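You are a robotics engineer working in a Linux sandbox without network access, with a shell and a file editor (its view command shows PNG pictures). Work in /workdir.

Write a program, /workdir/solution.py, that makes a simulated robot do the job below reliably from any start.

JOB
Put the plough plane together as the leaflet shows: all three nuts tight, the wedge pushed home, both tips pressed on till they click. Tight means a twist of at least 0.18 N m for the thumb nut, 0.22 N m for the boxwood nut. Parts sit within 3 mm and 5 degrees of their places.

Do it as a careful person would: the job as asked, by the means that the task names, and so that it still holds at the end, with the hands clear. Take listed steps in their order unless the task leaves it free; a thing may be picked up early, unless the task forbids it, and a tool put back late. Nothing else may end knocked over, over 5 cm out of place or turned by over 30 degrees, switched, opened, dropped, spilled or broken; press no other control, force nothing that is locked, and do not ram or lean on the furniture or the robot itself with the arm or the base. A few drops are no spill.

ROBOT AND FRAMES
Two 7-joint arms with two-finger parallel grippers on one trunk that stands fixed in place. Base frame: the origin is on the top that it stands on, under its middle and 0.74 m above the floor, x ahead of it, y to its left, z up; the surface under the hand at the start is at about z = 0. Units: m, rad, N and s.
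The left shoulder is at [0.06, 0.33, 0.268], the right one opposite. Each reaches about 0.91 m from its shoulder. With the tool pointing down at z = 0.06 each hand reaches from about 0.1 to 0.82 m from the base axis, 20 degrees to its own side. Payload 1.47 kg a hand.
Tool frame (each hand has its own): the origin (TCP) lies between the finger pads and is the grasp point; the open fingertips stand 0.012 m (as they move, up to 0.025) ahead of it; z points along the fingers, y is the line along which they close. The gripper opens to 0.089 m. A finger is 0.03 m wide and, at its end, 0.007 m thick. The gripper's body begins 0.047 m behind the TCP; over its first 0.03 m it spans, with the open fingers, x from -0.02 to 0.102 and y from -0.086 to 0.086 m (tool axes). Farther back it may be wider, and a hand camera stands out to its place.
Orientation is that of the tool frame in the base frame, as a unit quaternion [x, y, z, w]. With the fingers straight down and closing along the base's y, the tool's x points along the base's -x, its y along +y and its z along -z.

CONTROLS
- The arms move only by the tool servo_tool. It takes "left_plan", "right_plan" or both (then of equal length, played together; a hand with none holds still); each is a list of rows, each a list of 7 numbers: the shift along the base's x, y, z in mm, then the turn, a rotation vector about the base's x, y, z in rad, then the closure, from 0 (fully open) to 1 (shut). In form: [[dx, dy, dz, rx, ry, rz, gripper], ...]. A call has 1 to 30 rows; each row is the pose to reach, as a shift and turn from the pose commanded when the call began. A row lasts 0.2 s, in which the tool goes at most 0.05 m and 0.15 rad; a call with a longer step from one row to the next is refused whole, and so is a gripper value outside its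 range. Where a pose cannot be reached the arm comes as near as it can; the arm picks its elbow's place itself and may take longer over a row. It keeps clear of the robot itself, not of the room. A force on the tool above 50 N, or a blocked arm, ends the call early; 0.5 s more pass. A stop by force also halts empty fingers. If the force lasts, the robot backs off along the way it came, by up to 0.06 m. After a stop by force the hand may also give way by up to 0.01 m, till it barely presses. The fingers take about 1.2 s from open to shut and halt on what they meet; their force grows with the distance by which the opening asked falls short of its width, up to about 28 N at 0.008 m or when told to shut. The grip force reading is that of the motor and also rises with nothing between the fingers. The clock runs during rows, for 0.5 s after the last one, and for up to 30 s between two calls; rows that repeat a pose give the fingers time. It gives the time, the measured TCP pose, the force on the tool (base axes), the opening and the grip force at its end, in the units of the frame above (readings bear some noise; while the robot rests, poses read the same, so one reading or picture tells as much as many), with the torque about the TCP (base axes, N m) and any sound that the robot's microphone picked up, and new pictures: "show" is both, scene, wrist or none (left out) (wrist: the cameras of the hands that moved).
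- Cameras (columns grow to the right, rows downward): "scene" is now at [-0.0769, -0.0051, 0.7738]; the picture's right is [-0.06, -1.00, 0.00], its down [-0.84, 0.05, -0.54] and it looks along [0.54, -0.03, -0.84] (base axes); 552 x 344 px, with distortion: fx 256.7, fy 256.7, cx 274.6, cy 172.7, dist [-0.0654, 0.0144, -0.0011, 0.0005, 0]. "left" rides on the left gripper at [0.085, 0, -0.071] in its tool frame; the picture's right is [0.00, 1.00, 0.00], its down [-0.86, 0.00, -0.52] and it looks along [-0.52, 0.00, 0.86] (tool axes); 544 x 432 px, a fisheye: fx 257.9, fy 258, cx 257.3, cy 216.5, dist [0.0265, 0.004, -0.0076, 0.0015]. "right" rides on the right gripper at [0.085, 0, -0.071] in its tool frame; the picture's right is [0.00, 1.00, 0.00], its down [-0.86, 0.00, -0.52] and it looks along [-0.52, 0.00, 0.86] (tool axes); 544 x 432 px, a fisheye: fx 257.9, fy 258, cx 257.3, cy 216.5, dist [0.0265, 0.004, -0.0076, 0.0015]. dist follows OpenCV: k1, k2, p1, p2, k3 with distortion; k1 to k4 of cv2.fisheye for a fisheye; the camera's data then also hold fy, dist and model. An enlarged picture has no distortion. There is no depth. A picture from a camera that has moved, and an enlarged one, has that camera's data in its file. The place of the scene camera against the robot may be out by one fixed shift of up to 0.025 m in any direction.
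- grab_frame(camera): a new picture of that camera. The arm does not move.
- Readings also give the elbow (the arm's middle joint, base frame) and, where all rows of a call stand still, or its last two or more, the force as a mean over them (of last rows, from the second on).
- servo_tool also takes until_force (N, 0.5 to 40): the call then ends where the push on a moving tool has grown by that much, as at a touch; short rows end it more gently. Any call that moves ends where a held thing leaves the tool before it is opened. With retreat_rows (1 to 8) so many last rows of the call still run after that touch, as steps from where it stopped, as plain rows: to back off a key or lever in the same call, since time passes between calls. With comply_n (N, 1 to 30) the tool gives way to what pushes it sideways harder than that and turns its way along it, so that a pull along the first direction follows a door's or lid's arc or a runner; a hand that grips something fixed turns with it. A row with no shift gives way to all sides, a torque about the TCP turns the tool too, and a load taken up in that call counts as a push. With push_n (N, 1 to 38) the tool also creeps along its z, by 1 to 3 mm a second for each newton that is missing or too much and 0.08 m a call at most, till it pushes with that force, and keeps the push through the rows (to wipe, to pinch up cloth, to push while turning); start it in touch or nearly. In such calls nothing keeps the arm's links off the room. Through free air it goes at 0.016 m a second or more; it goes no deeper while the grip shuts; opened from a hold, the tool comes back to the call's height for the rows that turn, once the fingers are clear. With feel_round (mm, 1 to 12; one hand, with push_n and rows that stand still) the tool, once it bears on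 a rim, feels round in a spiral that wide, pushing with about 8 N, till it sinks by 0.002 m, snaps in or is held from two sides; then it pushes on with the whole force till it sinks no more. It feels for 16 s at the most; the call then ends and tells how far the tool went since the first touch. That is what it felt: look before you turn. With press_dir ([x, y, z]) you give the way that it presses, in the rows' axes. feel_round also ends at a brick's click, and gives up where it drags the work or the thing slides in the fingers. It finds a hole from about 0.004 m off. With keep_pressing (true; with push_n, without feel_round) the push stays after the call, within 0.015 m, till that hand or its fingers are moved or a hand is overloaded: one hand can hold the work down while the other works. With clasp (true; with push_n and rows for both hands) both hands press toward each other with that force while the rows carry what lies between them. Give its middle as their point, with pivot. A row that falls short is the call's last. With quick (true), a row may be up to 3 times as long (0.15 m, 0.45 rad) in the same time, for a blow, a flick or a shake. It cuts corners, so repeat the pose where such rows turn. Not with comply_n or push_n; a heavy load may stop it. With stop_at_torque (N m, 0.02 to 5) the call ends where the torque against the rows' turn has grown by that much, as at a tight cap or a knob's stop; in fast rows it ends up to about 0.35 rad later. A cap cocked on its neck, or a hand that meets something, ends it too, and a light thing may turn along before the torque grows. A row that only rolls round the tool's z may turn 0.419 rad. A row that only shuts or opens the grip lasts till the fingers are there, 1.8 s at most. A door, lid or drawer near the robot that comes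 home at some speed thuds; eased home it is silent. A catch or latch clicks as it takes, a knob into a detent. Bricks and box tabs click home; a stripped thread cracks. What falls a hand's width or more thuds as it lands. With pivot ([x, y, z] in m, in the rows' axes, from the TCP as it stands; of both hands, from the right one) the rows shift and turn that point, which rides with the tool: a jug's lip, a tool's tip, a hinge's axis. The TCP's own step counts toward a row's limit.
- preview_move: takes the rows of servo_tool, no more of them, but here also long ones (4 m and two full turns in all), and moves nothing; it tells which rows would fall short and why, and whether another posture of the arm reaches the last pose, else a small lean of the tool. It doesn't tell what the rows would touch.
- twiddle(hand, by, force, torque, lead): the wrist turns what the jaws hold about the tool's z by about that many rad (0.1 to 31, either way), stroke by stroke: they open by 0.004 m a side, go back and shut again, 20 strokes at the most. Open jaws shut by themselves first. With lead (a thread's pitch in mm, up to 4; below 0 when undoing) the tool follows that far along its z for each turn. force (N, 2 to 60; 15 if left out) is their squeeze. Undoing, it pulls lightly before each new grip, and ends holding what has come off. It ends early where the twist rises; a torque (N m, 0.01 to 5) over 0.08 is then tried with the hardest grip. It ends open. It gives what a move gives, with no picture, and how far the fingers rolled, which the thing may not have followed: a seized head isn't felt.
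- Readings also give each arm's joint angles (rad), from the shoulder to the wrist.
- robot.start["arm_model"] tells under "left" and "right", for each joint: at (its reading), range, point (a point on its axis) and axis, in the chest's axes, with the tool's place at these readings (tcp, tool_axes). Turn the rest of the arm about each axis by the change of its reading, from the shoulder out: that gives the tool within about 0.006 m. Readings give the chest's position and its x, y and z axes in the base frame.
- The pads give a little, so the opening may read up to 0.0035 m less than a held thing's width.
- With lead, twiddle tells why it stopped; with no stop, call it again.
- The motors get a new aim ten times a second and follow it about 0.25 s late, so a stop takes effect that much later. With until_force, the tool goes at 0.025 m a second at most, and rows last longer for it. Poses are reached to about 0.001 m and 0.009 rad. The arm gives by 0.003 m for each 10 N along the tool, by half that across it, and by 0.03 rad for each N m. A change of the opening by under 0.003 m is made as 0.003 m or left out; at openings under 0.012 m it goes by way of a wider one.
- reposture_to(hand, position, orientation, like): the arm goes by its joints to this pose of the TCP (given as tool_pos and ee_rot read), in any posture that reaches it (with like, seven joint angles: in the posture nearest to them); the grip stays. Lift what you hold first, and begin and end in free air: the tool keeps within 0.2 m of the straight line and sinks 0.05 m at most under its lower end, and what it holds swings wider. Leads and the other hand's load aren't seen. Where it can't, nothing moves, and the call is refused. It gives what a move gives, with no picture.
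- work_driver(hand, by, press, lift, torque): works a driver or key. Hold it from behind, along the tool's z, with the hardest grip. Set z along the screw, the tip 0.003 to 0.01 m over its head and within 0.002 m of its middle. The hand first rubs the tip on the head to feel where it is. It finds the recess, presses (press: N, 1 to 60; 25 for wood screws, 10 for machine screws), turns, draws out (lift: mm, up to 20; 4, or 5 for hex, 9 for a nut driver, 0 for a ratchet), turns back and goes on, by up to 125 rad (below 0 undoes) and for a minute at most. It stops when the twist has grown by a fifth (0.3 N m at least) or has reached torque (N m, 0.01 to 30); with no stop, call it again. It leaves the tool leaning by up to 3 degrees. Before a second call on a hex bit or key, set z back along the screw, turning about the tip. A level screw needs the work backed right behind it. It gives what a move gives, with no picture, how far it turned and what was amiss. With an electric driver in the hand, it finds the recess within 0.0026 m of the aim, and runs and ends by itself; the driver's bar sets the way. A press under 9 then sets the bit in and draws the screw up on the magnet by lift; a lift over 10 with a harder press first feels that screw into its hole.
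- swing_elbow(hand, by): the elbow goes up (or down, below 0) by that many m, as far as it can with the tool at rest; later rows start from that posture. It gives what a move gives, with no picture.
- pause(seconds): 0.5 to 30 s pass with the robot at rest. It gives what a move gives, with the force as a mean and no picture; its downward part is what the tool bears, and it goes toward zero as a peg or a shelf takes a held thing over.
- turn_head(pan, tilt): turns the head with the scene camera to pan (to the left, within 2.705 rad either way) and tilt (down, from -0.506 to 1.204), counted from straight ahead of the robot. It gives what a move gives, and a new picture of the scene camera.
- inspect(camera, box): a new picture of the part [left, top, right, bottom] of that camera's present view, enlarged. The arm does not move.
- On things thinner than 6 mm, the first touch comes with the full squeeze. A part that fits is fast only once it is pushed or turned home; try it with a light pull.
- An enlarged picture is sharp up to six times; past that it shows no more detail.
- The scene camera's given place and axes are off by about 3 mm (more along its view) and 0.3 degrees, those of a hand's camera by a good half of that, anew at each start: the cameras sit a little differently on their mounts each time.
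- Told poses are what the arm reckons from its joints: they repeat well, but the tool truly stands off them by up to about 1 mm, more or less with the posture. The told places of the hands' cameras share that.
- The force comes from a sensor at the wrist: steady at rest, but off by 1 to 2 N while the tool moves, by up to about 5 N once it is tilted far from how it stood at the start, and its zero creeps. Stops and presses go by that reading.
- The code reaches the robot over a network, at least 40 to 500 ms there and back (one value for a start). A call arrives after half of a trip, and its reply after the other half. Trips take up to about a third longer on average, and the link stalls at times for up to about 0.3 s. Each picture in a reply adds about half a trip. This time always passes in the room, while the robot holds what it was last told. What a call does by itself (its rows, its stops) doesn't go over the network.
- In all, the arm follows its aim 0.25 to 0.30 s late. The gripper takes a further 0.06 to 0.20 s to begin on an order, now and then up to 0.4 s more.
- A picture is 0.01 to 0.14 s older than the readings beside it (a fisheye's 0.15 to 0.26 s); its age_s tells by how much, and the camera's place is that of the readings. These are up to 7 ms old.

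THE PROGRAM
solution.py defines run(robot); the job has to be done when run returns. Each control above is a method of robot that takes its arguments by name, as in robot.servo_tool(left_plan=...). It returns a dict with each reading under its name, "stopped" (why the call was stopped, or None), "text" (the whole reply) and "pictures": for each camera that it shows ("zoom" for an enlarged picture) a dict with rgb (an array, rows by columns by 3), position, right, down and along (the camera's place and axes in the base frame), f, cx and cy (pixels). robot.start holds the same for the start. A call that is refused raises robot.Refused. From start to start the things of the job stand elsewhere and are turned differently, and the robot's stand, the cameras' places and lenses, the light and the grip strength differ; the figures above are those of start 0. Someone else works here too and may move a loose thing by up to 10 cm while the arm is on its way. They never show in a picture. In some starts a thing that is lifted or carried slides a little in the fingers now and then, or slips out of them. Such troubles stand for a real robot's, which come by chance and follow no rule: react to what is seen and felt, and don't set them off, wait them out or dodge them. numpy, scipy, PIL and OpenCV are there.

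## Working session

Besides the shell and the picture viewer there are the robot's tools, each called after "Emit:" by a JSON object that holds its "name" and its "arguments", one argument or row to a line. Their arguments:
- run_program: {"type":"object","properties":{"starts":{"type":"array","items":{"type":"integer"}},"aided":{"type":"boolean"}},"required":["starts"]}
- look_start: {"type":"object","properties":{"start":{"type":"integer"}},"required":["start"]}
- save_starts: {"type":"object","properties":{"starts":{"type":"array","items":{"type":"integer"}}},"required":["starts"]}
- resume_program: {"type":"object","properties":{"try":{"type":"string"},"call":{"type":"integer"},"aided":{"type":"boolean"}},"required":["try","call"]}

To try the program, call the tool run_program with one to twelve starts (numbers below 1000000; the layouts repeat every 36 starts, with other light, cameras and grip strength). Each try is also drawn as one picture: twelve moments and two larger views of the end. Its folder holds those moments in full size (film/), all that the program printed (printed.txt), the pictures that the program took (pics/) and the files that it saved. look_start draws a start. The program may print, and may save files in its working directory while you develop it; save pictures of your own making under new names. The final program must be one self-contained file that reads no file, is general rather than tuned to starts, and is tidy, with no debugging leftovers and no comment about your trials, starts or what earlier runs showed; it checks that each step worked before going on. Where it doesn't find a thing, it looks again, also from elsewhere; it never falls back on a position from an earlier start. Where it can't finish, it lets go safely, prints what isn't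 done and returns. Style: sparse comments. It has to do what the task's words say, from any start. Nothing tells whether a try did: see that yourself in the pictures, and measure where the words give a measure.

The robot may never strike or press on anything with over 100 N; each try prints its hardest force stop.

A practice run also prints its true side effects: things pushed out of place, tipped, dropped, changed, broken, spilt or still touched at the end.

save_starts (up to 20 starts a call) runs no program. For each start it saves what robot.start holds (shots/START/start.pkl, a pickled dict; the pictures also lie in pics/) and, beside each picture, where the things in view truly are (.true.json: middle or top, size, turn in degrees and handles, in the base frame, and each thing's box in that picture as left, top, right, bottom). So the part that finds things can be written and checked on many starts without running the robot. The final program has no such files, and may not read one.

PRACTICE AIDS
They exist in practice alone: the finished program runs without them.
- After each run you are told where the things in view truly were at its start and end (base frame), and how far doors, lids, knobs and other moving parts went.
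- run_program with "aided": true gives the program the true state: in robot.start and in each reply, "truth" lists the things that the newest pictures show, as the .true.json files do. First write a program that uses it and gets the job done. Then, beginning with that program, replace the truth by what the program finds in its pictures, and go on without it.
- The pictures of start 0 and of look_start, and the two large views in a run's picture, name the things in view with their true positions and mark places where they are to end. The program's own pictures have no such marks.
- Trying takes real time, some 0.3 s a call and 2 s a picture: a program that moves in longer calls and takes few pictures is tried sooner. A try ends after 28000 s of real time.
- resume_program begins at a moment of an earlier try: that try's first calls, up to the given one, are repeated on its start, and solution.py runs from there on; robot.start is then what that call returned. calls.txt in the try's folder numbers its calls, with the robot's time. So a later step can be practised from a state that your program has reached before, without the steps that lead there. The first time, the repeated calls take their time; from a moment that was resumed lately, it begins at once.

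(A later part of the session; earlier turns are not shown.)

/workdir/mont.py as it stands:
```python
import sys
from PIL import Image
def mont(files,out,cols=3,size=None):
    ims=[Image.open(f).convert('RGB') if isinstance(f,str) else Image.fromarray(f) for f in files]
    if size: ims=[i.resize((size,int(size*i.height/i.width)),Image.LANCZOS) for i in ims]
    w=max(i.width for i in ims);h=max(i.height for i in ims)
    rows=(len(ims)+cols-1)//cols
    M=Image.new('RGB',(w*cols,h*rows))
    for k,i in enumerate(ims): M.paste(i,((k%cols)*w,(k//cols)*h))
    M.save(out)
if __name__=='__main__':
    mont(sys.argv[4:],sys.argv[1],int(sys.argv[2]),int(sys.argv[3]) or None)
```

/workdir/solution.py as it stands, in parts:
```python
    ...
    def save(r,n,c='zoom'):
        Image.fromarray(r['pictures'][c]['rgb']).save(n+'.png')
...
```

View /tmp/m1.png

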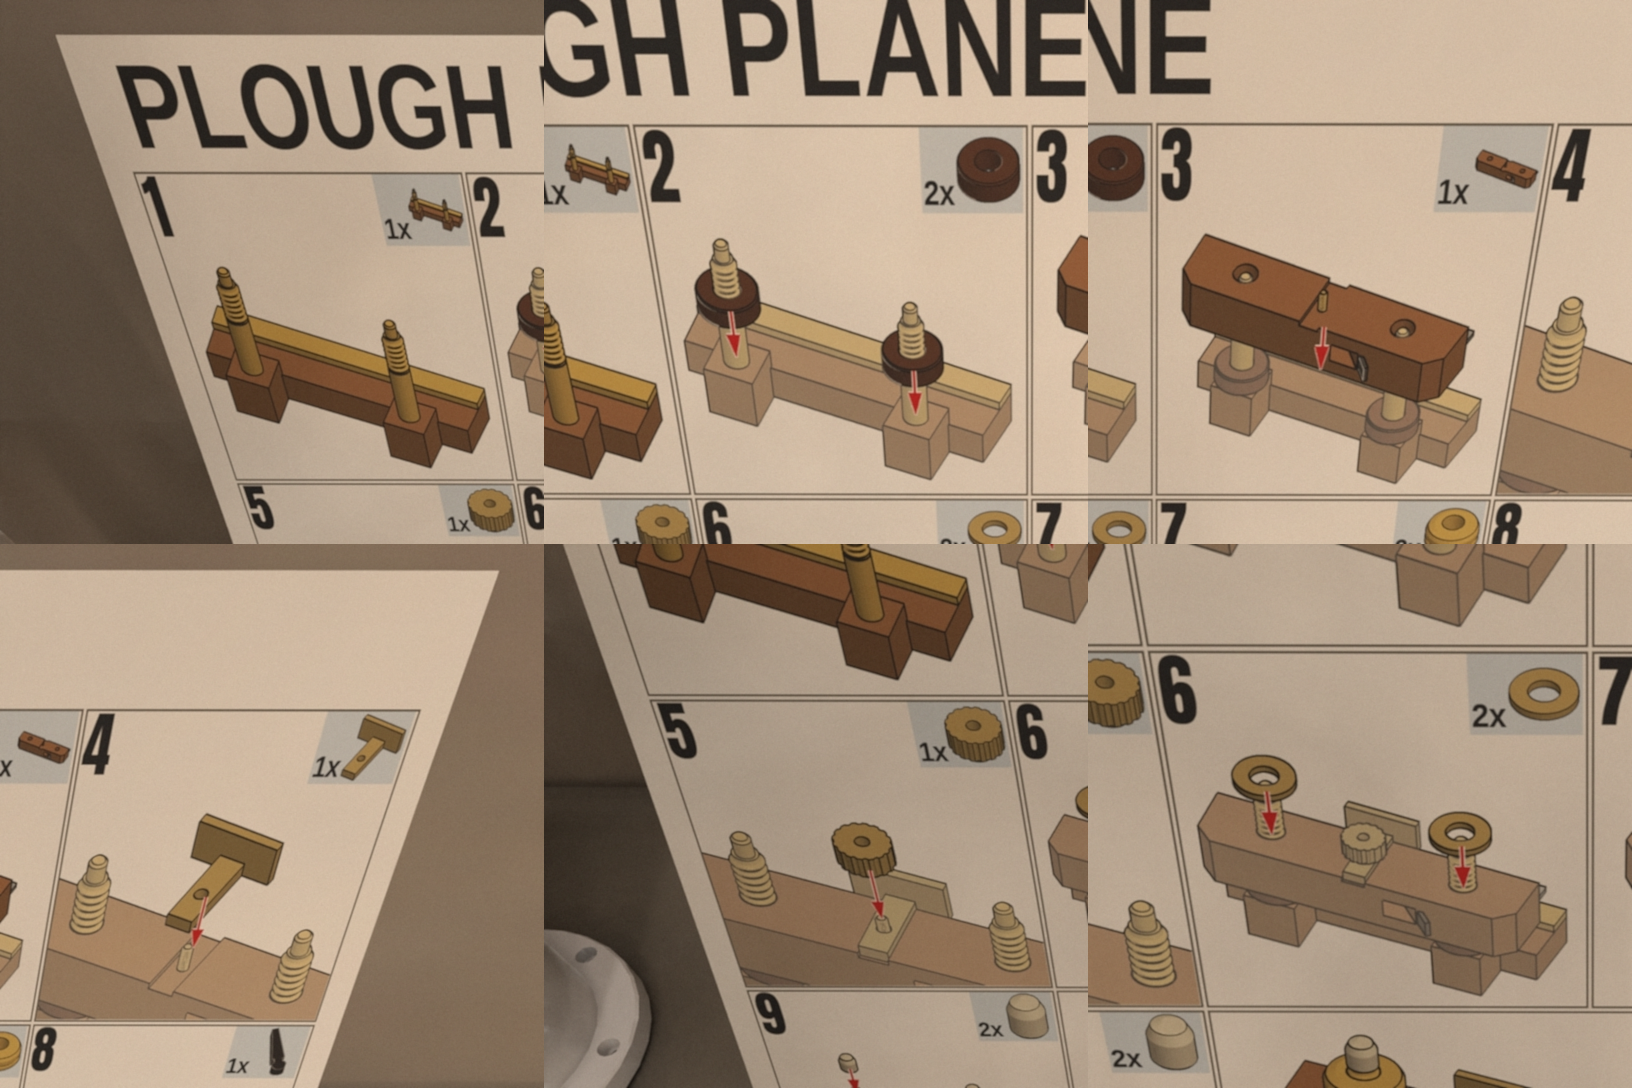

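View /tmp/m2.png

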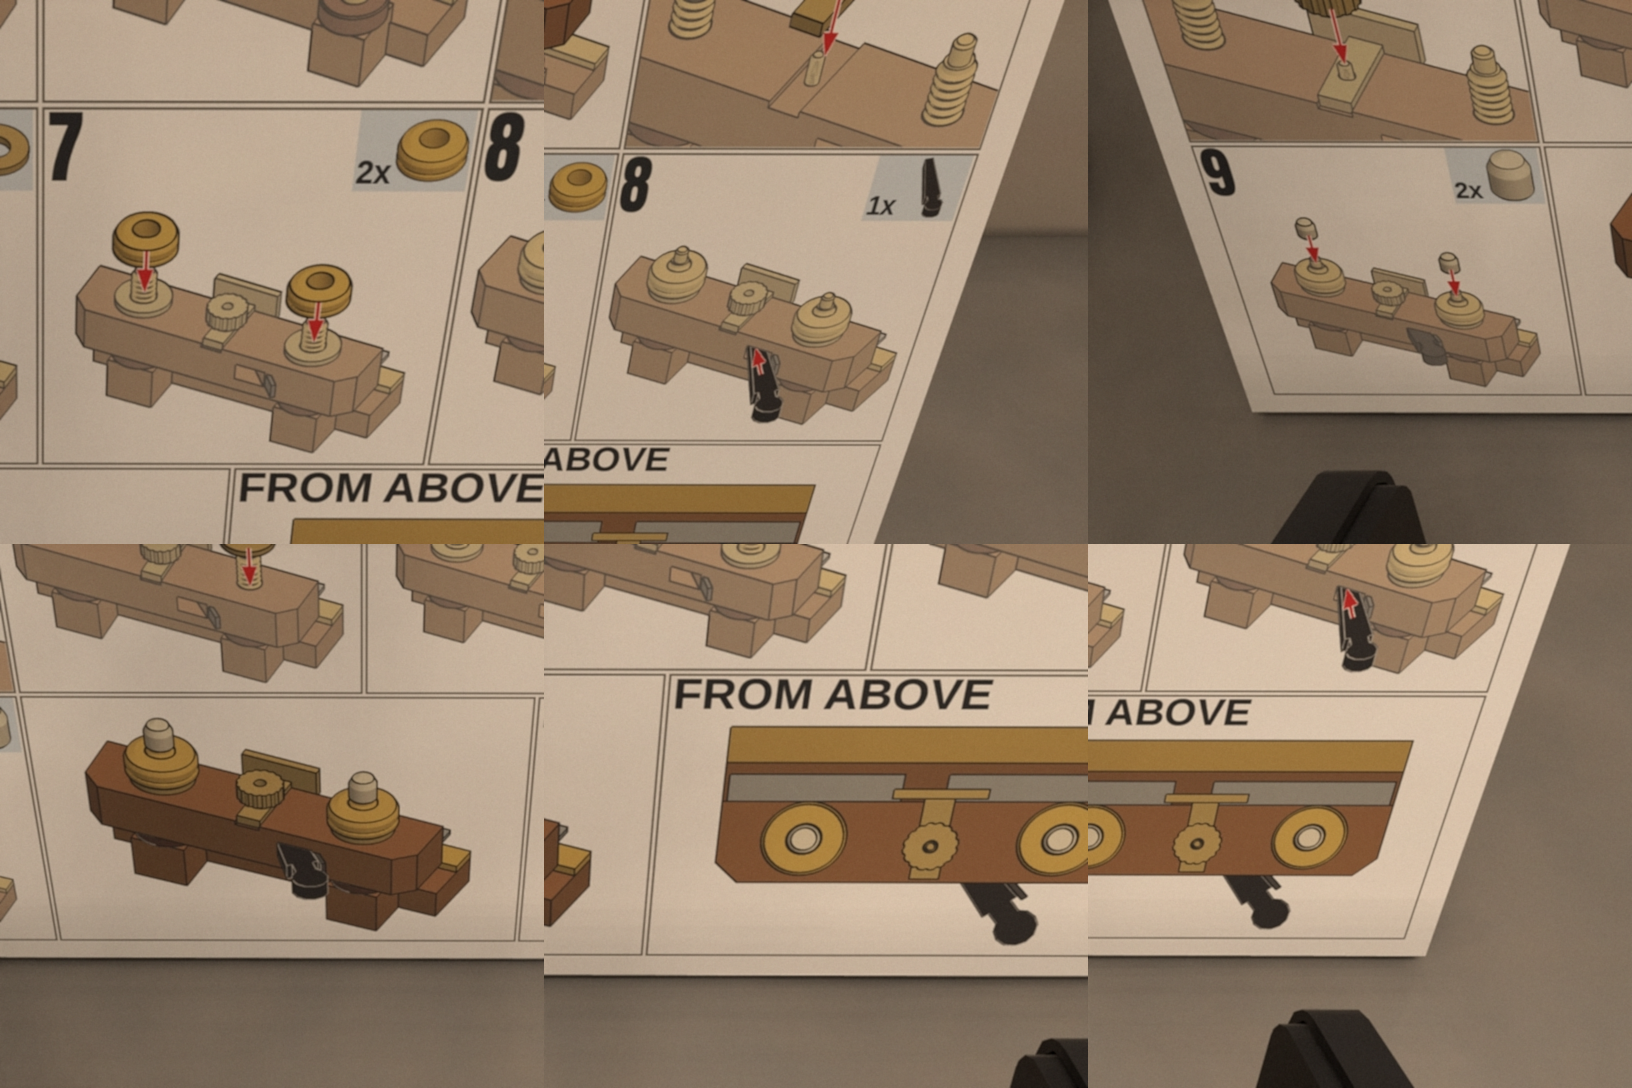

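```bash
cd /workdir; python3 mont.py /tmp/m1.png 3 0 $(for s in 2 3 5 8 9 10 17 21 24 26 29 35; do echo shots/$s/pics/000_scene.png; done); python3 - <<'E'
import pickle
for s in range(40):
    d=pickle.load(open(f'shots/{s}/start.pkl','rb'))
    p=d['pictures']
    print(s,d['left_tool_pos'],d['right_tool_pos'],d['chest position'],d['head pan, tilt'],p['scene']['position'],p['scene']['f'],p['left']['f'],p['left']['cx'],p['left']['cy'],p['left']['rgb'].shape)
E
```

```text
0 [0.4112, 0.2126, 0.2806] [0.4108, -0.2124, 0.2858] [0.0001, 0.0001, 0.2681] [-0.061, 1.0] [-0.0769 -0.0051  0.7738] 256.7 257.9 257.3 216.5 (432, 544, 3)
1 [0.4327, 0.1643, 0.2894] [0.3618, -0.1501, 0.348] [-0.0001, -0.0, 0.268] [-0.188, 0.997] [-0.078  -0.0156  0.774 ] 299.5 257.9 257.3 216.5 (432, 544, 3)
2 [0.3811, 0.0923, 0.3482] [0.4147, -0.3023, 0.2855] [-0.0, 0.0, 0.268] [-0.082, 1.047] [-0.0811 -0.0065  0.7699] 293.0 257.9 257.3 216.5 (432, 544, 3)
3 [0.3735, 0.1178, 0.3028] [0.3708, -0.1261, 0.3521] [-0.0001, -0.0001, 0.268] [-0.126, 1.03] [-0.0799 -0.0102  0.7713] 276.4 257.9 257.3 216.5 (432, 544, 3)
4 [0.3847, 0.0713, 0.3372] [0.4005, -0.2312, 0.2809] [-0.0002, 0.0, 0.2679] [0.054, 0.984] [-0.0757  0.0046  0.7751] 242.1 257.9 257.3 216.5 (432, 544, 3)
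5 [0.4375, 0.1513, 0.2838] [0.4354, -0.1574, 0.259] [0.0001, -0.0, 0.268] [-0.134, 0.974] [-0.0754 -0.0114  0.776 ] 281.9 257.9 257.3 216.5 (432, 544, 3)
6 [0.3752, 0.1122, 0.3177] [0.3373, -0.1992, 0.3575] [-0.0001, 0.0001, 0.2681] [-0.087, 1.009] [-0.0779 -0.0072  0.773 ] 248.3 257.9 257.3 216.5 (432, 544, 3)
7 [0.4148, 0.2058, 0.312] [0.3614, -0.1508, 0.3525] [0.0001, 0.0, 0.2681] [-0.089, 0.991] [-0.0765 -0.0075  0.7744] 294.9 257.9 257.3 216.5 (432, 544, 3)
8 [0.3666, 0.2817, 0.3068] [0.3782, -0.1029, 0.3485] [0.0001, -0.0001, 0.2679] [0.258, 1.014] [-0.0806  0.0209  0.7727] 239.7 257.9 257.3 216.5 (432, 544, 3)
9 [0.3999, 0.2337, 0.3314] [0.3627, -0.1476, 0.3315] [0.0001, -0.0001, 0.2677] [-0.129, 1.066] [-0.0832 -0.0099  0.7685] 237.6 257.9 257.3 216.5 (432, 544, 3)
10 [0.3657, 0.1396, 0.319] [0.4224, -0.1886, 0.2553] [0.0002, 0.0, 0.2679] [0.03, 1.045] [-0.0808  0.0024  0.77  ] 249.3 257.9 257.3 216.5 (432, 544, 3)
11 [0.376, 0.1096, 0.2994] [0.4246, -0.1847, 0.3104] [0.0001, 0.0002, 0.2682] [-0.176, 1.021] [-0.0799 -0.0143  0.7721] 237.6 257.9 257.3 216.5 (432, 544, 3)
12 [0.4474, 0.1188, 0.2766] [0.4204, -0.2571, 0.2953] [-0.0002, -0.0, 0.2677] [0.03, 0.983] [-0.0753  0.0025  0.7752] 247.0 257.9 257.3 216.5 (432, 544, 3)
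13 [0.4561, 0.2236, 0.3151] [0.4097, -0.2161, 0.2605] [-0.0, -0.0001, 0.268] [-0.281, 0.803] [-0.066  -0.0272  0.7916] 270.5 257.9 257.3 216.5 (432, 544, 3)
14 [0.4112, 0.2126, 0.3241] [0.3716, -0.1233, 0.3522] [-0.0002, -0.0001, 0.268] [0.084, 1.018] [-0.0786  0.0068  0.7723] 250.0 257.9 257.3 216.5 (432, 544, 3)
15 [0.4153, 0.2052, 0.2644] [0.4166, -0.2013, 0.2762] [-0.0001, 0.0001, 0.268] [-0.248, 0.983] [-0.0779 -0.0208  0.7752] 244.2 257.9 257.3 216.5 (432, 544, 3)
16 [0.3672, 0.1369, 0.3184] [0.3694, -0.1296, 0.3238] [0.0, -0.0001, 0.2681] [-0.028, 0.932] [-0.0714 -0.0025  0.7795] 276.9 257.9 257.3 216.5 (432, 544, 3)
17 [0.3666, 0.1388, 0.3377] [0.4459, -0.1253, 0.2839] [-0.0, 0.0, 0.2681] [0.136, 1.042] [-0.0812  0.0107  0.7704] 286.9 257.9 257.3 216.5 (432, 544, 3)
18 [0.3644, 0.1414, 0.3448] [0.3607, -0.1528, 0.3532] [0.0001, 0.0001, 0.2681] [0.061, 0.934] [-0.0717  0.0053  0.7794] 298.0 257.9 257.3 216.5 (432, 544, 3)
19 [0.4407, 0.1406, 0.2735] [0.5165, -0.3456, 0.2626] [-0.0001, -0.0, 0.2679] [-0.037, 1.023] [-0.0788 -0.0031  0.7718] 249.5 257.9 257.3 216.5 (432, 544, 3)
20 [0.4225, 0.1883, 0.2749] [0.3946, -0.2421, 0.278] [-0.0002, 0.0002, 0.2681] [0.131, 1.026] [-0.0798  0.0106  0.7715] 275.8 257.9 257.3 216.5 (432, 544, 3)
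21 [0.3763, 0.1081, 0.3115] [0.3519, -0.171, 0.362] [-0.0, 0.0, 0.2681] [0.007, 1.056] [-8.160e-02  6.000e-04  7.693e-01] 294.0 257.9 257.3 216.5 (432, 544, 3)
22 [0.4184, 0.1975, 0.2725] [0.3557, -0.1645, 0.3536] [0.0001, 0.0, 0.2679] [-0.11, 1.007] [-0.078  -0.0091  0.7731] 236.7 257.9 257.3 216.5 (432, 544, 3)
23 [0.3747, 0.1156, 0.3073] [0.3862, -0.2548, 0.2957] [-0.0001, 0.0001, 0.2679] [-0.192, 1.012] [-0.0793 -0.0157  0.7727] 277.2 257.9 257.3 216.5 (432, 544, 3)
24 [0.4272, 0.4779, 0.3062] [0.4602, 0.0467, 0.2591] [-0.0, 0.0001, 0.2679] [0.279, 1.101] [-0.0886  0.0205  0.7657] 229.9 257.9 257.3 216.5 (432, 544, 3)
25 [0.4379, 0.1467, 0.2918] [0.3447, -0.1853, 0.3547] [0.0, -0.0001, 0.2679] [-0.115, 0.963] [-0.0745 -0.01    0.7768] 286.6 257.9 257.3 216.5 (432, 544, 3)
26 [0.4362, 0.1548, 0.2808] [0.3945, -0.2416, 0.3286] [-0.0001, -0.0, 0.2678] [-0.192, 1.044] [-0.0819 -0.0151  0.7703] 258.0 257.9 257.3 216.5 (432, 544, 3)
27 [0.4145, 0.2053, 0.3003] [0.4116, -0.212, 0.2923] [0.0, 0.0002, 0.2679] [-0.112, 1.025] [-0.0794 -0.0091  0.7718] 297.3 257.9 257.3 216.5 (432, 544, 3)
28 [0.4488, 0.1115, 0.2678] [0.4286, -0.1755, 0.2955] [0.0001, 0.0001, 0.2681] [0.052, 1.023] [-0.0789  0.0042  0.7718] 252.8 257.9 257.3 216.5 (432, 544, 3)
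29 [0.3585, 0.1572, 0.3516] [0.3682, -0.1334, 0.3165] [-0.0, -0.0, 0.2681] [0.021, 1.018] [-0.0783  0.0017  0.7723] 282.9 257.9 257.3 216.5 (432, 544, 3)
30 [0.4126, 0.2098, 0.3088] [0.4284, -0.174, 0.2897] [0.0001, -0.0, 0.2681] [-0.07, 1.03] [-0.0795 -0.0056  0.7713] 296.2 257.9 257.3 216.5 (432, 544, 3)
31 [0.4225, 0.189, 0.2946] [0.3788, -0.099, 0.2939] [0.0001, -0.0001, 0.2681] [-0.133, 0.963] [-0.0745 -0.0114  0.7769] 239.2 257.9 257.3 216.5 (432, 544, 3)
32 [0.3681, 0.1326, 0.3525] [0.3647, -0.1432, 0.3399] [0.0001, 0.0, 0.268] [-0.129, 0.963] [-0.0745 -0.0111  0.7769] 231.0 257.9 257.3 216.5 (432, 544, 3)
33 [0.4484, 0.115, 0.2705] [0.3397, -0.1956, 0.3648] [0.0002, -0.0, 0.268] [0.155, 1.0] [-0.0778  0.0129  0.7738] 226.7 257.9 257.3 216.5 (432, 544, 3)
34 [0.3794, 0.0942, 0.3145] [0.3933, -0.2442, 0.2891] [-0.0001, -0.0002, 0.2679] [-0.044, 1.052] [-0.0813 -0.0034  0.7696] 255.3 257.9 257.3 216.5 (432, 544, 3)
35 [0.4493, 0.1121, 0.2788] [0.3393, -0.1952, 0.3531] [-0.0001, -0.0, 0.2679] [-0.035, 0.998] [-0.0767 -0.0029  0.7739] 294.0 257.9 257.3 216.5 (432, 544, 3)
36 [0.3669, 0.1359, 0.3092] [0.3675, -0.1349, 0.3036] [-0.0001, 0.0001, 0.2681] [-0.061, 1.002] [-0.0771 -0.005   0.7736] 267.0 257.9 257.3 216.5 (432, 544, 3)
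37 [0.4375, 0.1513, 0.2724] [0.4085, -0.2183, 0.2697] [0.0, -0.0001, 0.2679] [0.016, 0.941] [-0.0721  0.0013  0.7788] 242.5 257.9 257.3 216.5 (432, 544, 3)
38 [0.4434, 0.1325, 0.2631] [0.3944, -0.2428, 0.3281] [0.0001, -0.0001, 0.2678] [-0.112, 1.056] [-0.0822 -0.0086  0.7692] 284.1 257.9 257.3 216.5 (432, 544, 3)
39 [0.3683, 0.1324, 0.3318] [0.3439, -0.1868, 0.3602] [0.0001, 0.0, 0.268] [-0.131, 1.031] [-0.0802 -0.0106  0.7711] 305.0 257.9 257.3 216.5 (432, 544, 3)
```

View /tmp/m1.png

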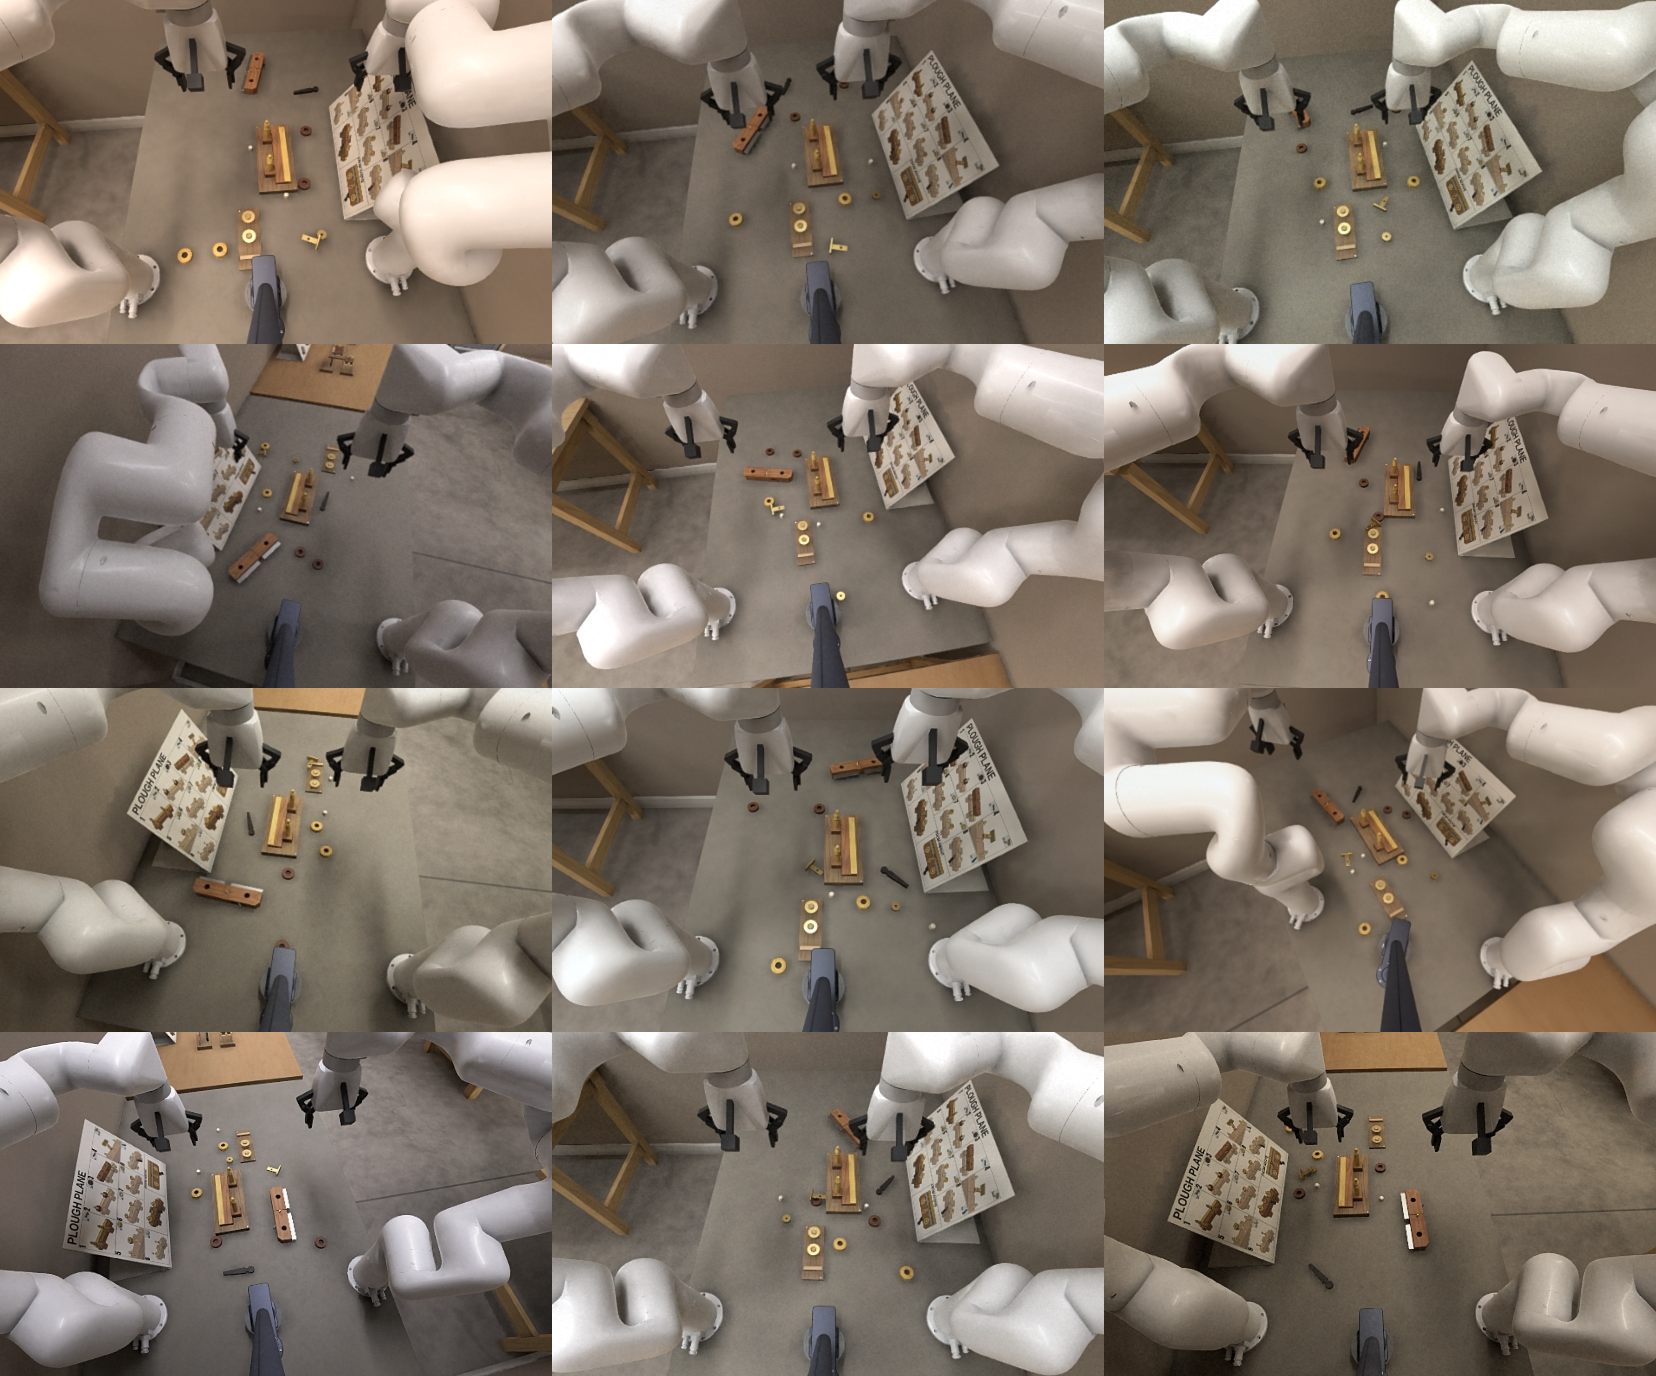

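```bash
cd /workdir; mkdir -p dev; cat > dev/base0.py <<'E'
import numpy as np, cv2, pickle
from PIL import Image
from scipy.spatial.transform import Rotation as R
CAMP=np.array([0.085,0,-0.071])
def down(yaw):
    return R.from_euler('z',yaw).as_matrix()@np.diag([-1.,1,-1])
class Bot:
    def __init__(s,robot):
        s.r=robot; s.last=robot.start; s.g={'left':0,'right':0}
        s.cmd={h:s.pose(h) for h in ('left','right')}
    def pose(s,h):
        return np.array(s.last[h+'_tool_pos']),R.from_quat(s.last[h+'_ee_rot']).as_matrix()
    def go(s,h,p,M=None,g=None,**k):
        p0,M0=s.pose(h)
        if M is None: M=M0
        if g is not None: s.g[h]=g
        d=np.array(p)-p0; w=R.from_matrix(M@M0.T).as_rotvec()
        n=max(1,int(np.ceil(max(np.linalg.norm(d)/0.04,np.linalg.norm(w)/0.13))))
        rows=[list(d*1000*i/n)+list(w*i/n)+[s.g[h]] for i in range(1,n+1)]
        s.last=s.r.servo_tool(**{h+'_plan':rows},**k)
        if s.last['stopped']: print('stopped',s.last['stopped'])
        return s.last
    def zoom(s,h,P,size,name):
        c=s.r.grab_frame(camera=h)['pictures'][h]
        d=np.array(P)-c['position']; v=np.array([d@c['right'],d@c['down'],d@c['along']])
        uv=cv2.fisheye.distortPoints(np.array([[v[:2]/v[2]]]),np.array([[c['f'],0,c['cx']],[0,c['fy'],c['cy']],[0,0,1]]),np.array(c['dist']))[0,0]
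        hh=size/2/np.linalg.norm(d)*c['f']
        z=s.r.inspect(camera=h,box=[max(0,int(uv[0]-hh)),max(0,int(uv[1]-hh)),min(544,int(uv[0]+hh)),min(432,int(uv[1]+hh))])['pictures']['zoom']
        Image.fromarray(z['rgb']).save(name+'.png'); pickle.dump(z,open(name+'.pkl','wb'))
def view(P,az,el,dist,off=0.3):
    """camera looks at P heading az, depression el; P sits off rad above picture centre"""
    a=np.radians(az); e=np.radians(el)
    look=np.array([np.cos(a)*np.cos(e),np.sin(a)*np.cos(e),-np.sin(e)])
    cam=np.array(P)-look*dist
    # tool tilt: camera axis is 31 deg ahead of tool z; P is further 'off' toward the tool z direction
    t=np.pi/2-e-np.radians(31.1)+off
    M=R.from_euler('z',a).as_matrix()@R.from_euler('y',-t).as_matrix()@np.diag([-1.,1,-1])
    return cam-M@CAMP,M
E
cat dev/base0.py > solution.py; cat >> solution.py <<'E'
def run(robot):
    b=Bot(robot)
    b.go('left',[0.3,0.3,0.42])
    h='right'
    def shot(P,az,el,dist,size,name,off=0.3):
        p,M=view(P,az,el,dist,off)
        p0=b.pose(h)[0]
        b.go(h,[p0[0],p0[1],max(p0[2],0.2)])
        b.go(h,[p[0],p[1],max(p[2],0.2)],M)
        b.go(h,p,M)
        print(name,np.round(b.pose(h)[0]-p,4))
        b.zoom(h,P,size,name)
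    S=[0.295,-0.117,0.02]
    shot(S,0,90,0.2,0.22,'s_top',0.45)
    shot(S,0,45,0.2,0.22,'s_a')
    shot(S,0,30,0.2,0.09,'s_a2')
    shot(S,60,40,0.2,0.12,'s_b')
    shot(S,120,40,0.2,0.22,'s_c')
    shot(S,140,30,0.2,0.1,'s_c2')
    F=[0.5,0.056,0.06]
    shot(F,0,90,0.28,0.26,'f_top',0.45)
    shot(F,90,35,0.28,0.26,'f_a')
    shot([0.56,0.04,0.09],90,25,0.2,0.08,'f_a2')
    shot(F,0,35,0.28,0.2,'f_b')
    W=[0.72,-0.035,0.02]
    shot(W,0,90,0.22,0.2,'w_top',0.45)
    shot(W,60,35,0.2,0.18,'w_a')
    shot([0.514,-0.102,0.009],30,35,0.18,0.06,'tip')
    shot([0.499,-0.049,0.006],30,40,0.18,0.06,'collar')
    shot([0.393,-0.098,0.008],30,35,0.18,0.06,'nut')
    shot([0.393,-0.098,0.008],30,90,0.18,0.06,'nut_top',0.45)
E
```

```text
(no output)
```

Emit:
{"name": "run_program", "arguments": {
  "starts": [30]
}}

```text
start 30: the program ran to its end; ended at 73 s after 81 calls; force stops 0; side effects: none; picture: runs/006_start30/film.png
truly, at the start (base frame, m): plough stock middle [0.295, -0.117, 0.02], turned 88.0 degrees; wedge middle [0.126, -0.039, 0.006], turned -27.0 degrees; depth stop middle [0.597, 0.184, 0.009], turned -141.0 degrees; spacer collar middle [0.267, 0.098, 0.006], turned -174.0 degrees; brass washer middle [0.695, -0.035, 0.019], turned 0.0 degrees; spacer collar middle [0.499, -0.049, 0.006], turned -1.0 degrees; brass washer middle [0.75, -0.035, 0.019], turned 0.0 degrees; thumb nut middle [0.604, 0.233, 0.008], turned -166.0 degrees; boxwood nut middle [0.393, -0.098, 0.008], turned -135.0 degrees; arm tip middle [0.351, 0.142, 0.009], turned 134.0 degrees; boxwood nut middle [0.494, 0.214, 0.008], turned -92.0 degrees; arm tip middle [0.514, -0.102, 0.009], turned -99.0 degrees; leaflet middle [0.48, 0.374,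 0.133], turned -2.0 degrees; plough fence middle [0.5, 0.056, 0.061], turned 0.0 degrees
truly, at the end (base frame, m): plough stock middle [0.295, -0.117, 0.02], turned 88.0 degrees; wedge middle [0.126, -0.039, 0.006], turned -27.0 degrees; depth stop middle [0.597, 0.184, 0.009], turned -141.0 degrees; spacer collar middle [0.267, 0.098, 0.006], turned -174.0 degrees; brass washer middle [0.695, -0.035, 0.019], turned 0.0 degrees; spacer collar middle [0.499, -0.049, 0.006], turned -1.0 degrees; brass washer middle [0.75, -0.035, 0.019], turned 0.0 degrees; thumb nut middle [0.604, 0.233, 0.008], turned -166.0 degrees; boxwood nut middle [0.393, -0.098, 0.008], turned -135.0 degrees; arm tip middle [0.351, 0.142, 0.009], turned 134.0 degrees; boxwood nut middle [0.494, 0.214, 0.008], turned -92.0 degrees; arm tip middle [0.514, -0.102, 0.009], turned -99.0 degrees; plough fence middle [0.5, 0.056, 0.061], turned 0.0 degrees; leaflet middle [0.48, 0.374, 0.133], turned -2.0 degrees
stopped stopped in row 4 (left hand): the arm was blocked; the commanded pose is now the measured one
s_top [ 0.      0.     -0.0003]
s_a [-0.     -0.0007  0.0004]
s_a2 [-0.0006 -0.0003 -0.0005]
s_b [0.0011 0.0005 0.0177]
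s_c [-0.0332  0.004   0.0596]
s_c2 [-0.0589  0.0095  0.07  ]
f_top [-0.023  -0.0165 -0.0047]
f_a [0.0131 0.0237 0.0077]
f_a2 [-0.0469 -0.0063  0.0346]
f_b [ 0.0001 -0.0004  0.0004]
w_top [-0.0935  0.0197  0.0425]
w_a [0.0013 0.0091 0.0615]
tip [-0.0002  0.0002 -0.0004]
collar [-0.0009  0.0006 -0.0004]
nut [-0.0003 -0.0008  0.0001]
nut_top [-0.0002 -0.0008  0.0003]
```

```bash
cd /workdir; D=runs/006_start30; python3 mont.py /tmp/m1.png 3 0 $D/s_*.png;python3 mont.py /tmp/m2.png 3 0 $D/f_*.png $D/w_*.png; python3 mont.py /tmp/m3.png 4 400 $D/tip.png $D/collar.png $D/nut*.png
```

```text
(no output)
```

View /tmp/m1.png

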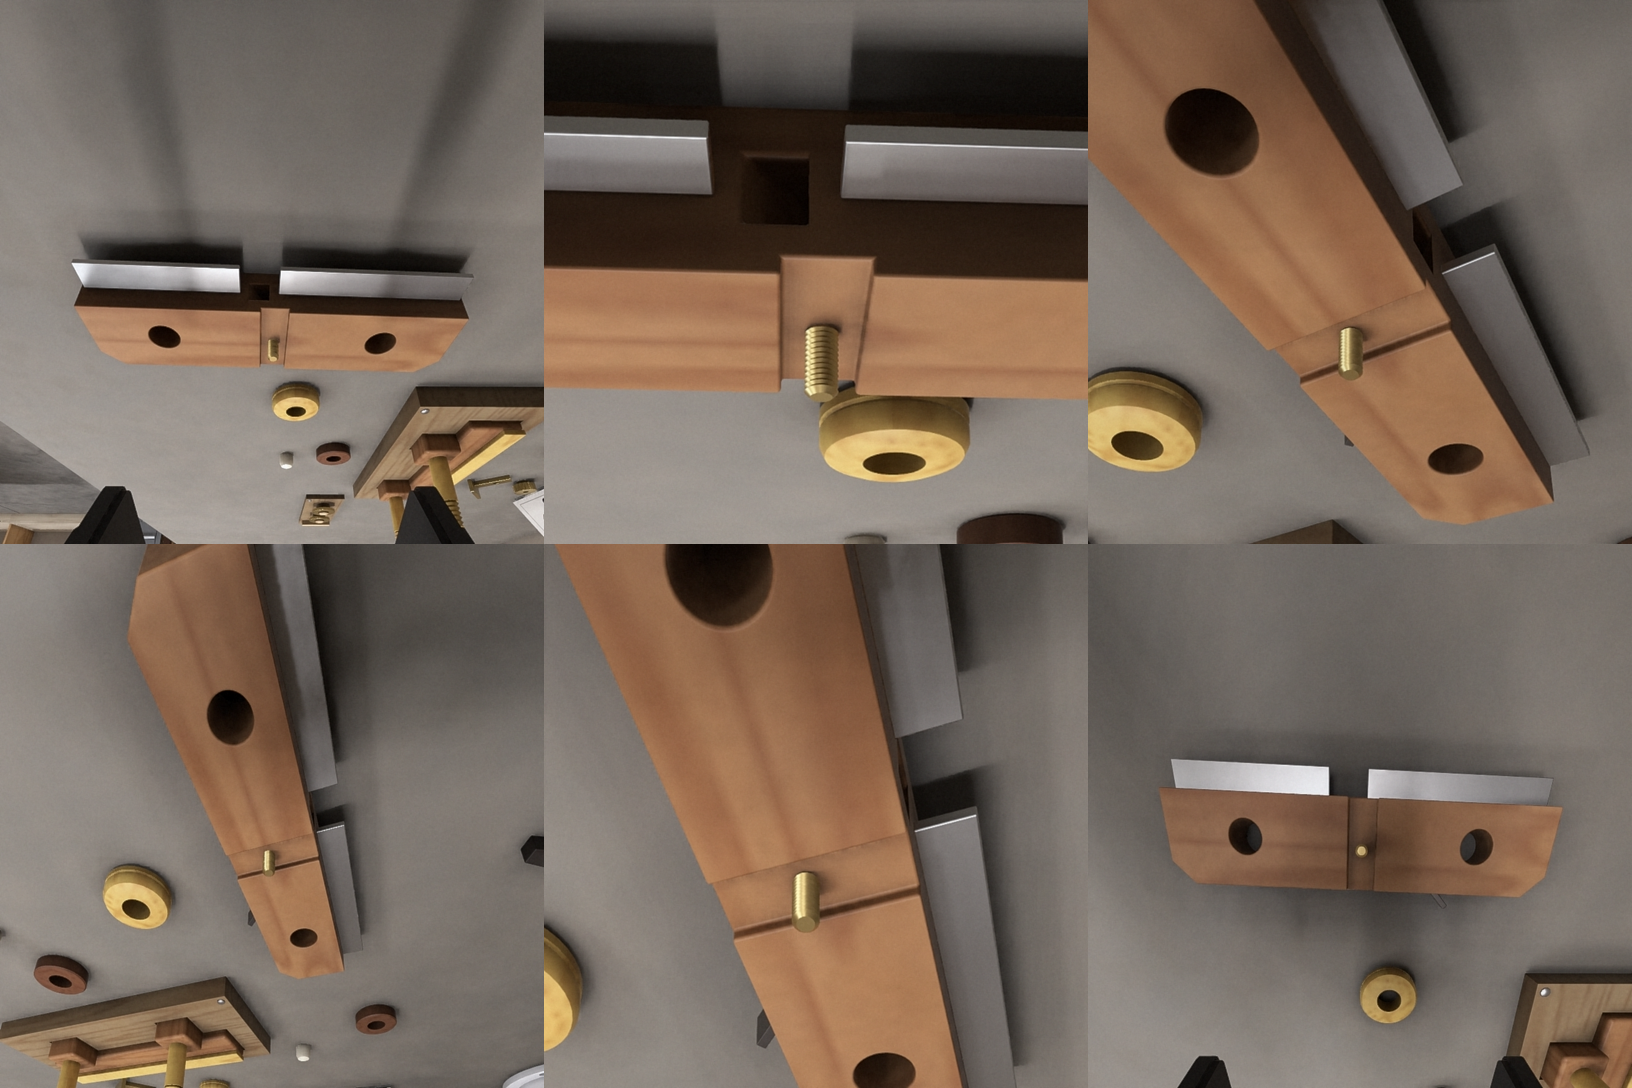

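View /tmp/m2.png

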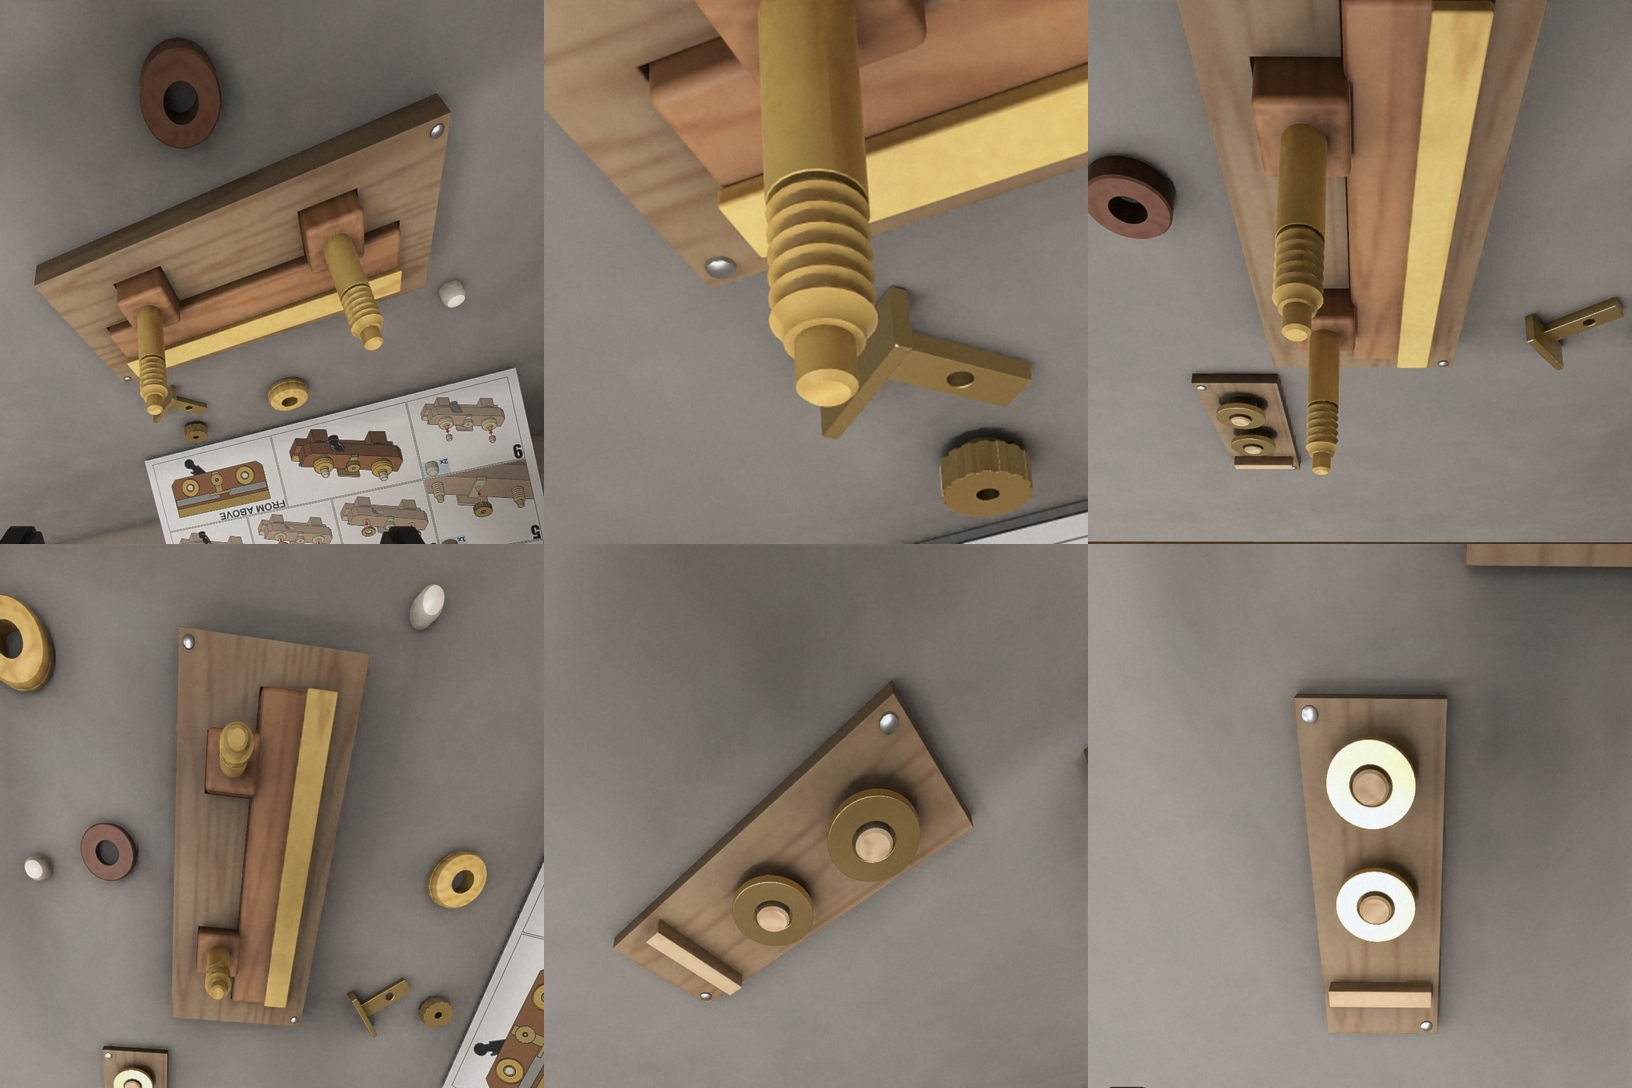

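View /tmp/m3.png

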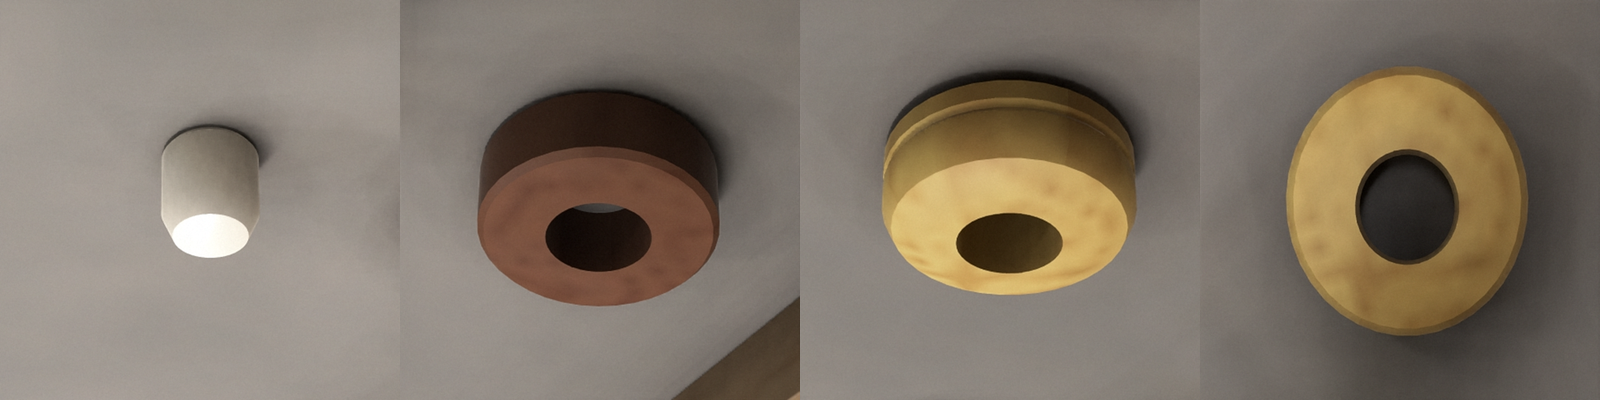

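View /workdir/runs/006_start30/film.png

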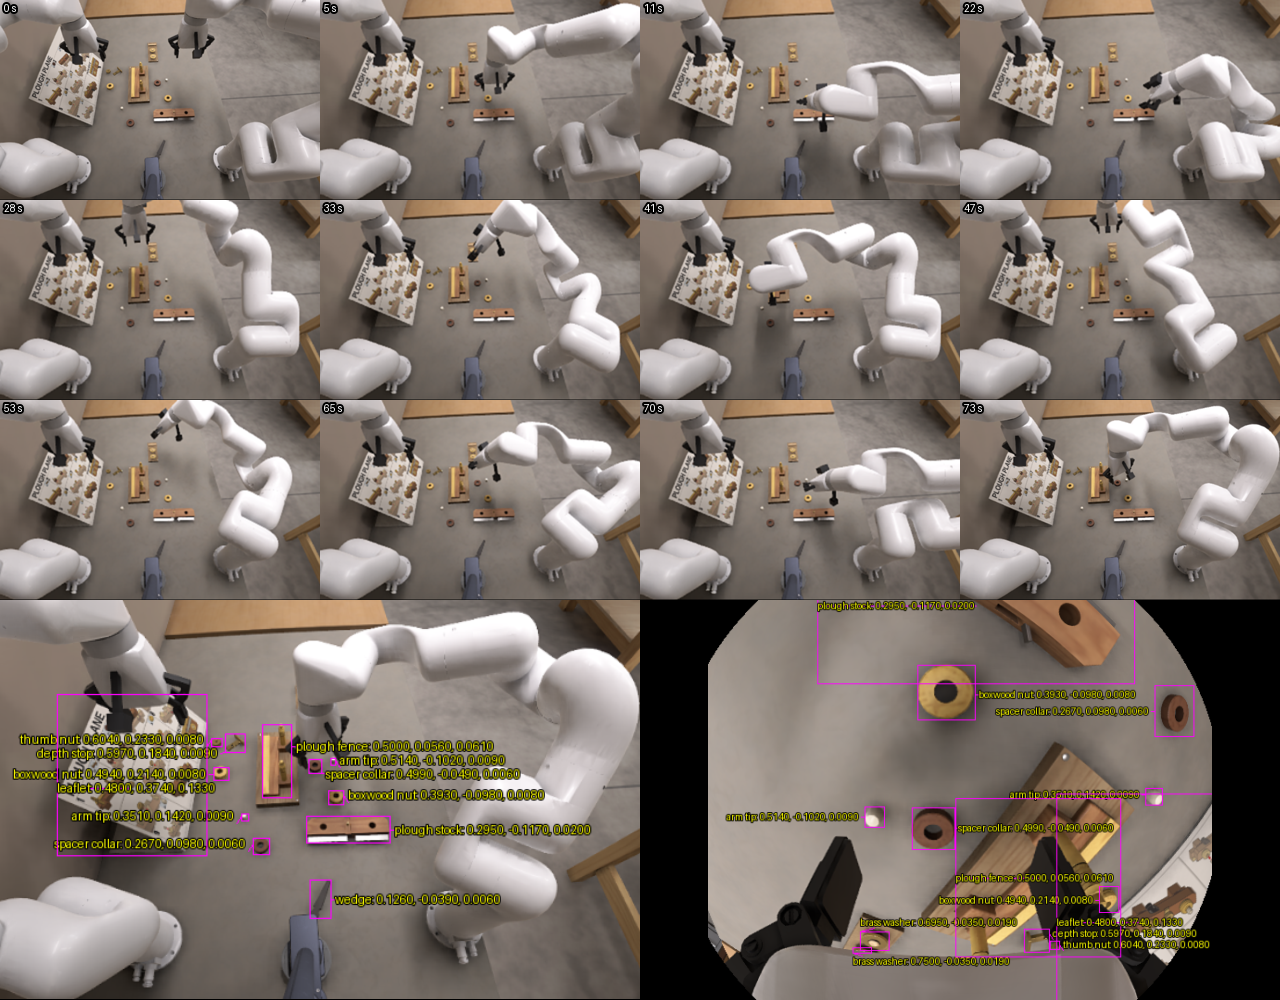

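```bash
cd /workdir; cat dev/base0.py > solution.py; cat >> solution.py <<'E'
def run(robot):
    b=Bot(robot)
    def head(p,t,n):
        r=robot.turn_head(pan=p,tilt=t); Image.fromarray(r['pictures']['scene']['rgb']).save(n+'.png'); pickle.dump(r['pictures']['scene'],open(n+'.pkl','wb'))
    print(b.last['left_joint angles'],b.last['left_elbow'])
    head(1.0,0.5,'h0')
    r=b.go('left',[0.3,0.3,0.42]); print(r['text'])
    head(1.0,0.5,'h1')
    head(1.6,0.7,'h2')
    head(2.6,0.8,'h3')
    head(0,0.4,'h4')
    head(-1.2,0.7,'h5')
    head(-2.6,0.8,'h6')
    head(0,1.2,'h7')
    print(robot.preview_move(right_plan=[[500,0,-200,0,0,0,0],[500,0,-200,0,0,3,0]]))
    # look at the mast with the right hand
    p,M=view([0,0,0.1],150,35,0.35,0.2)
    r=robot.reposture_to(hand='right',position=list(p),orientation=list(R.from_matrix(M).as_quat())); print(r['text']); b.last=r
    r=robot.grab_frame(camera='right'); Image.fromarray(r['pictures']['right']['rgb']).save('h8.png'); pickle.dump(r['pictures']['right'],open('h8.pkl','wb'))
E
```

```text
(no output)
```

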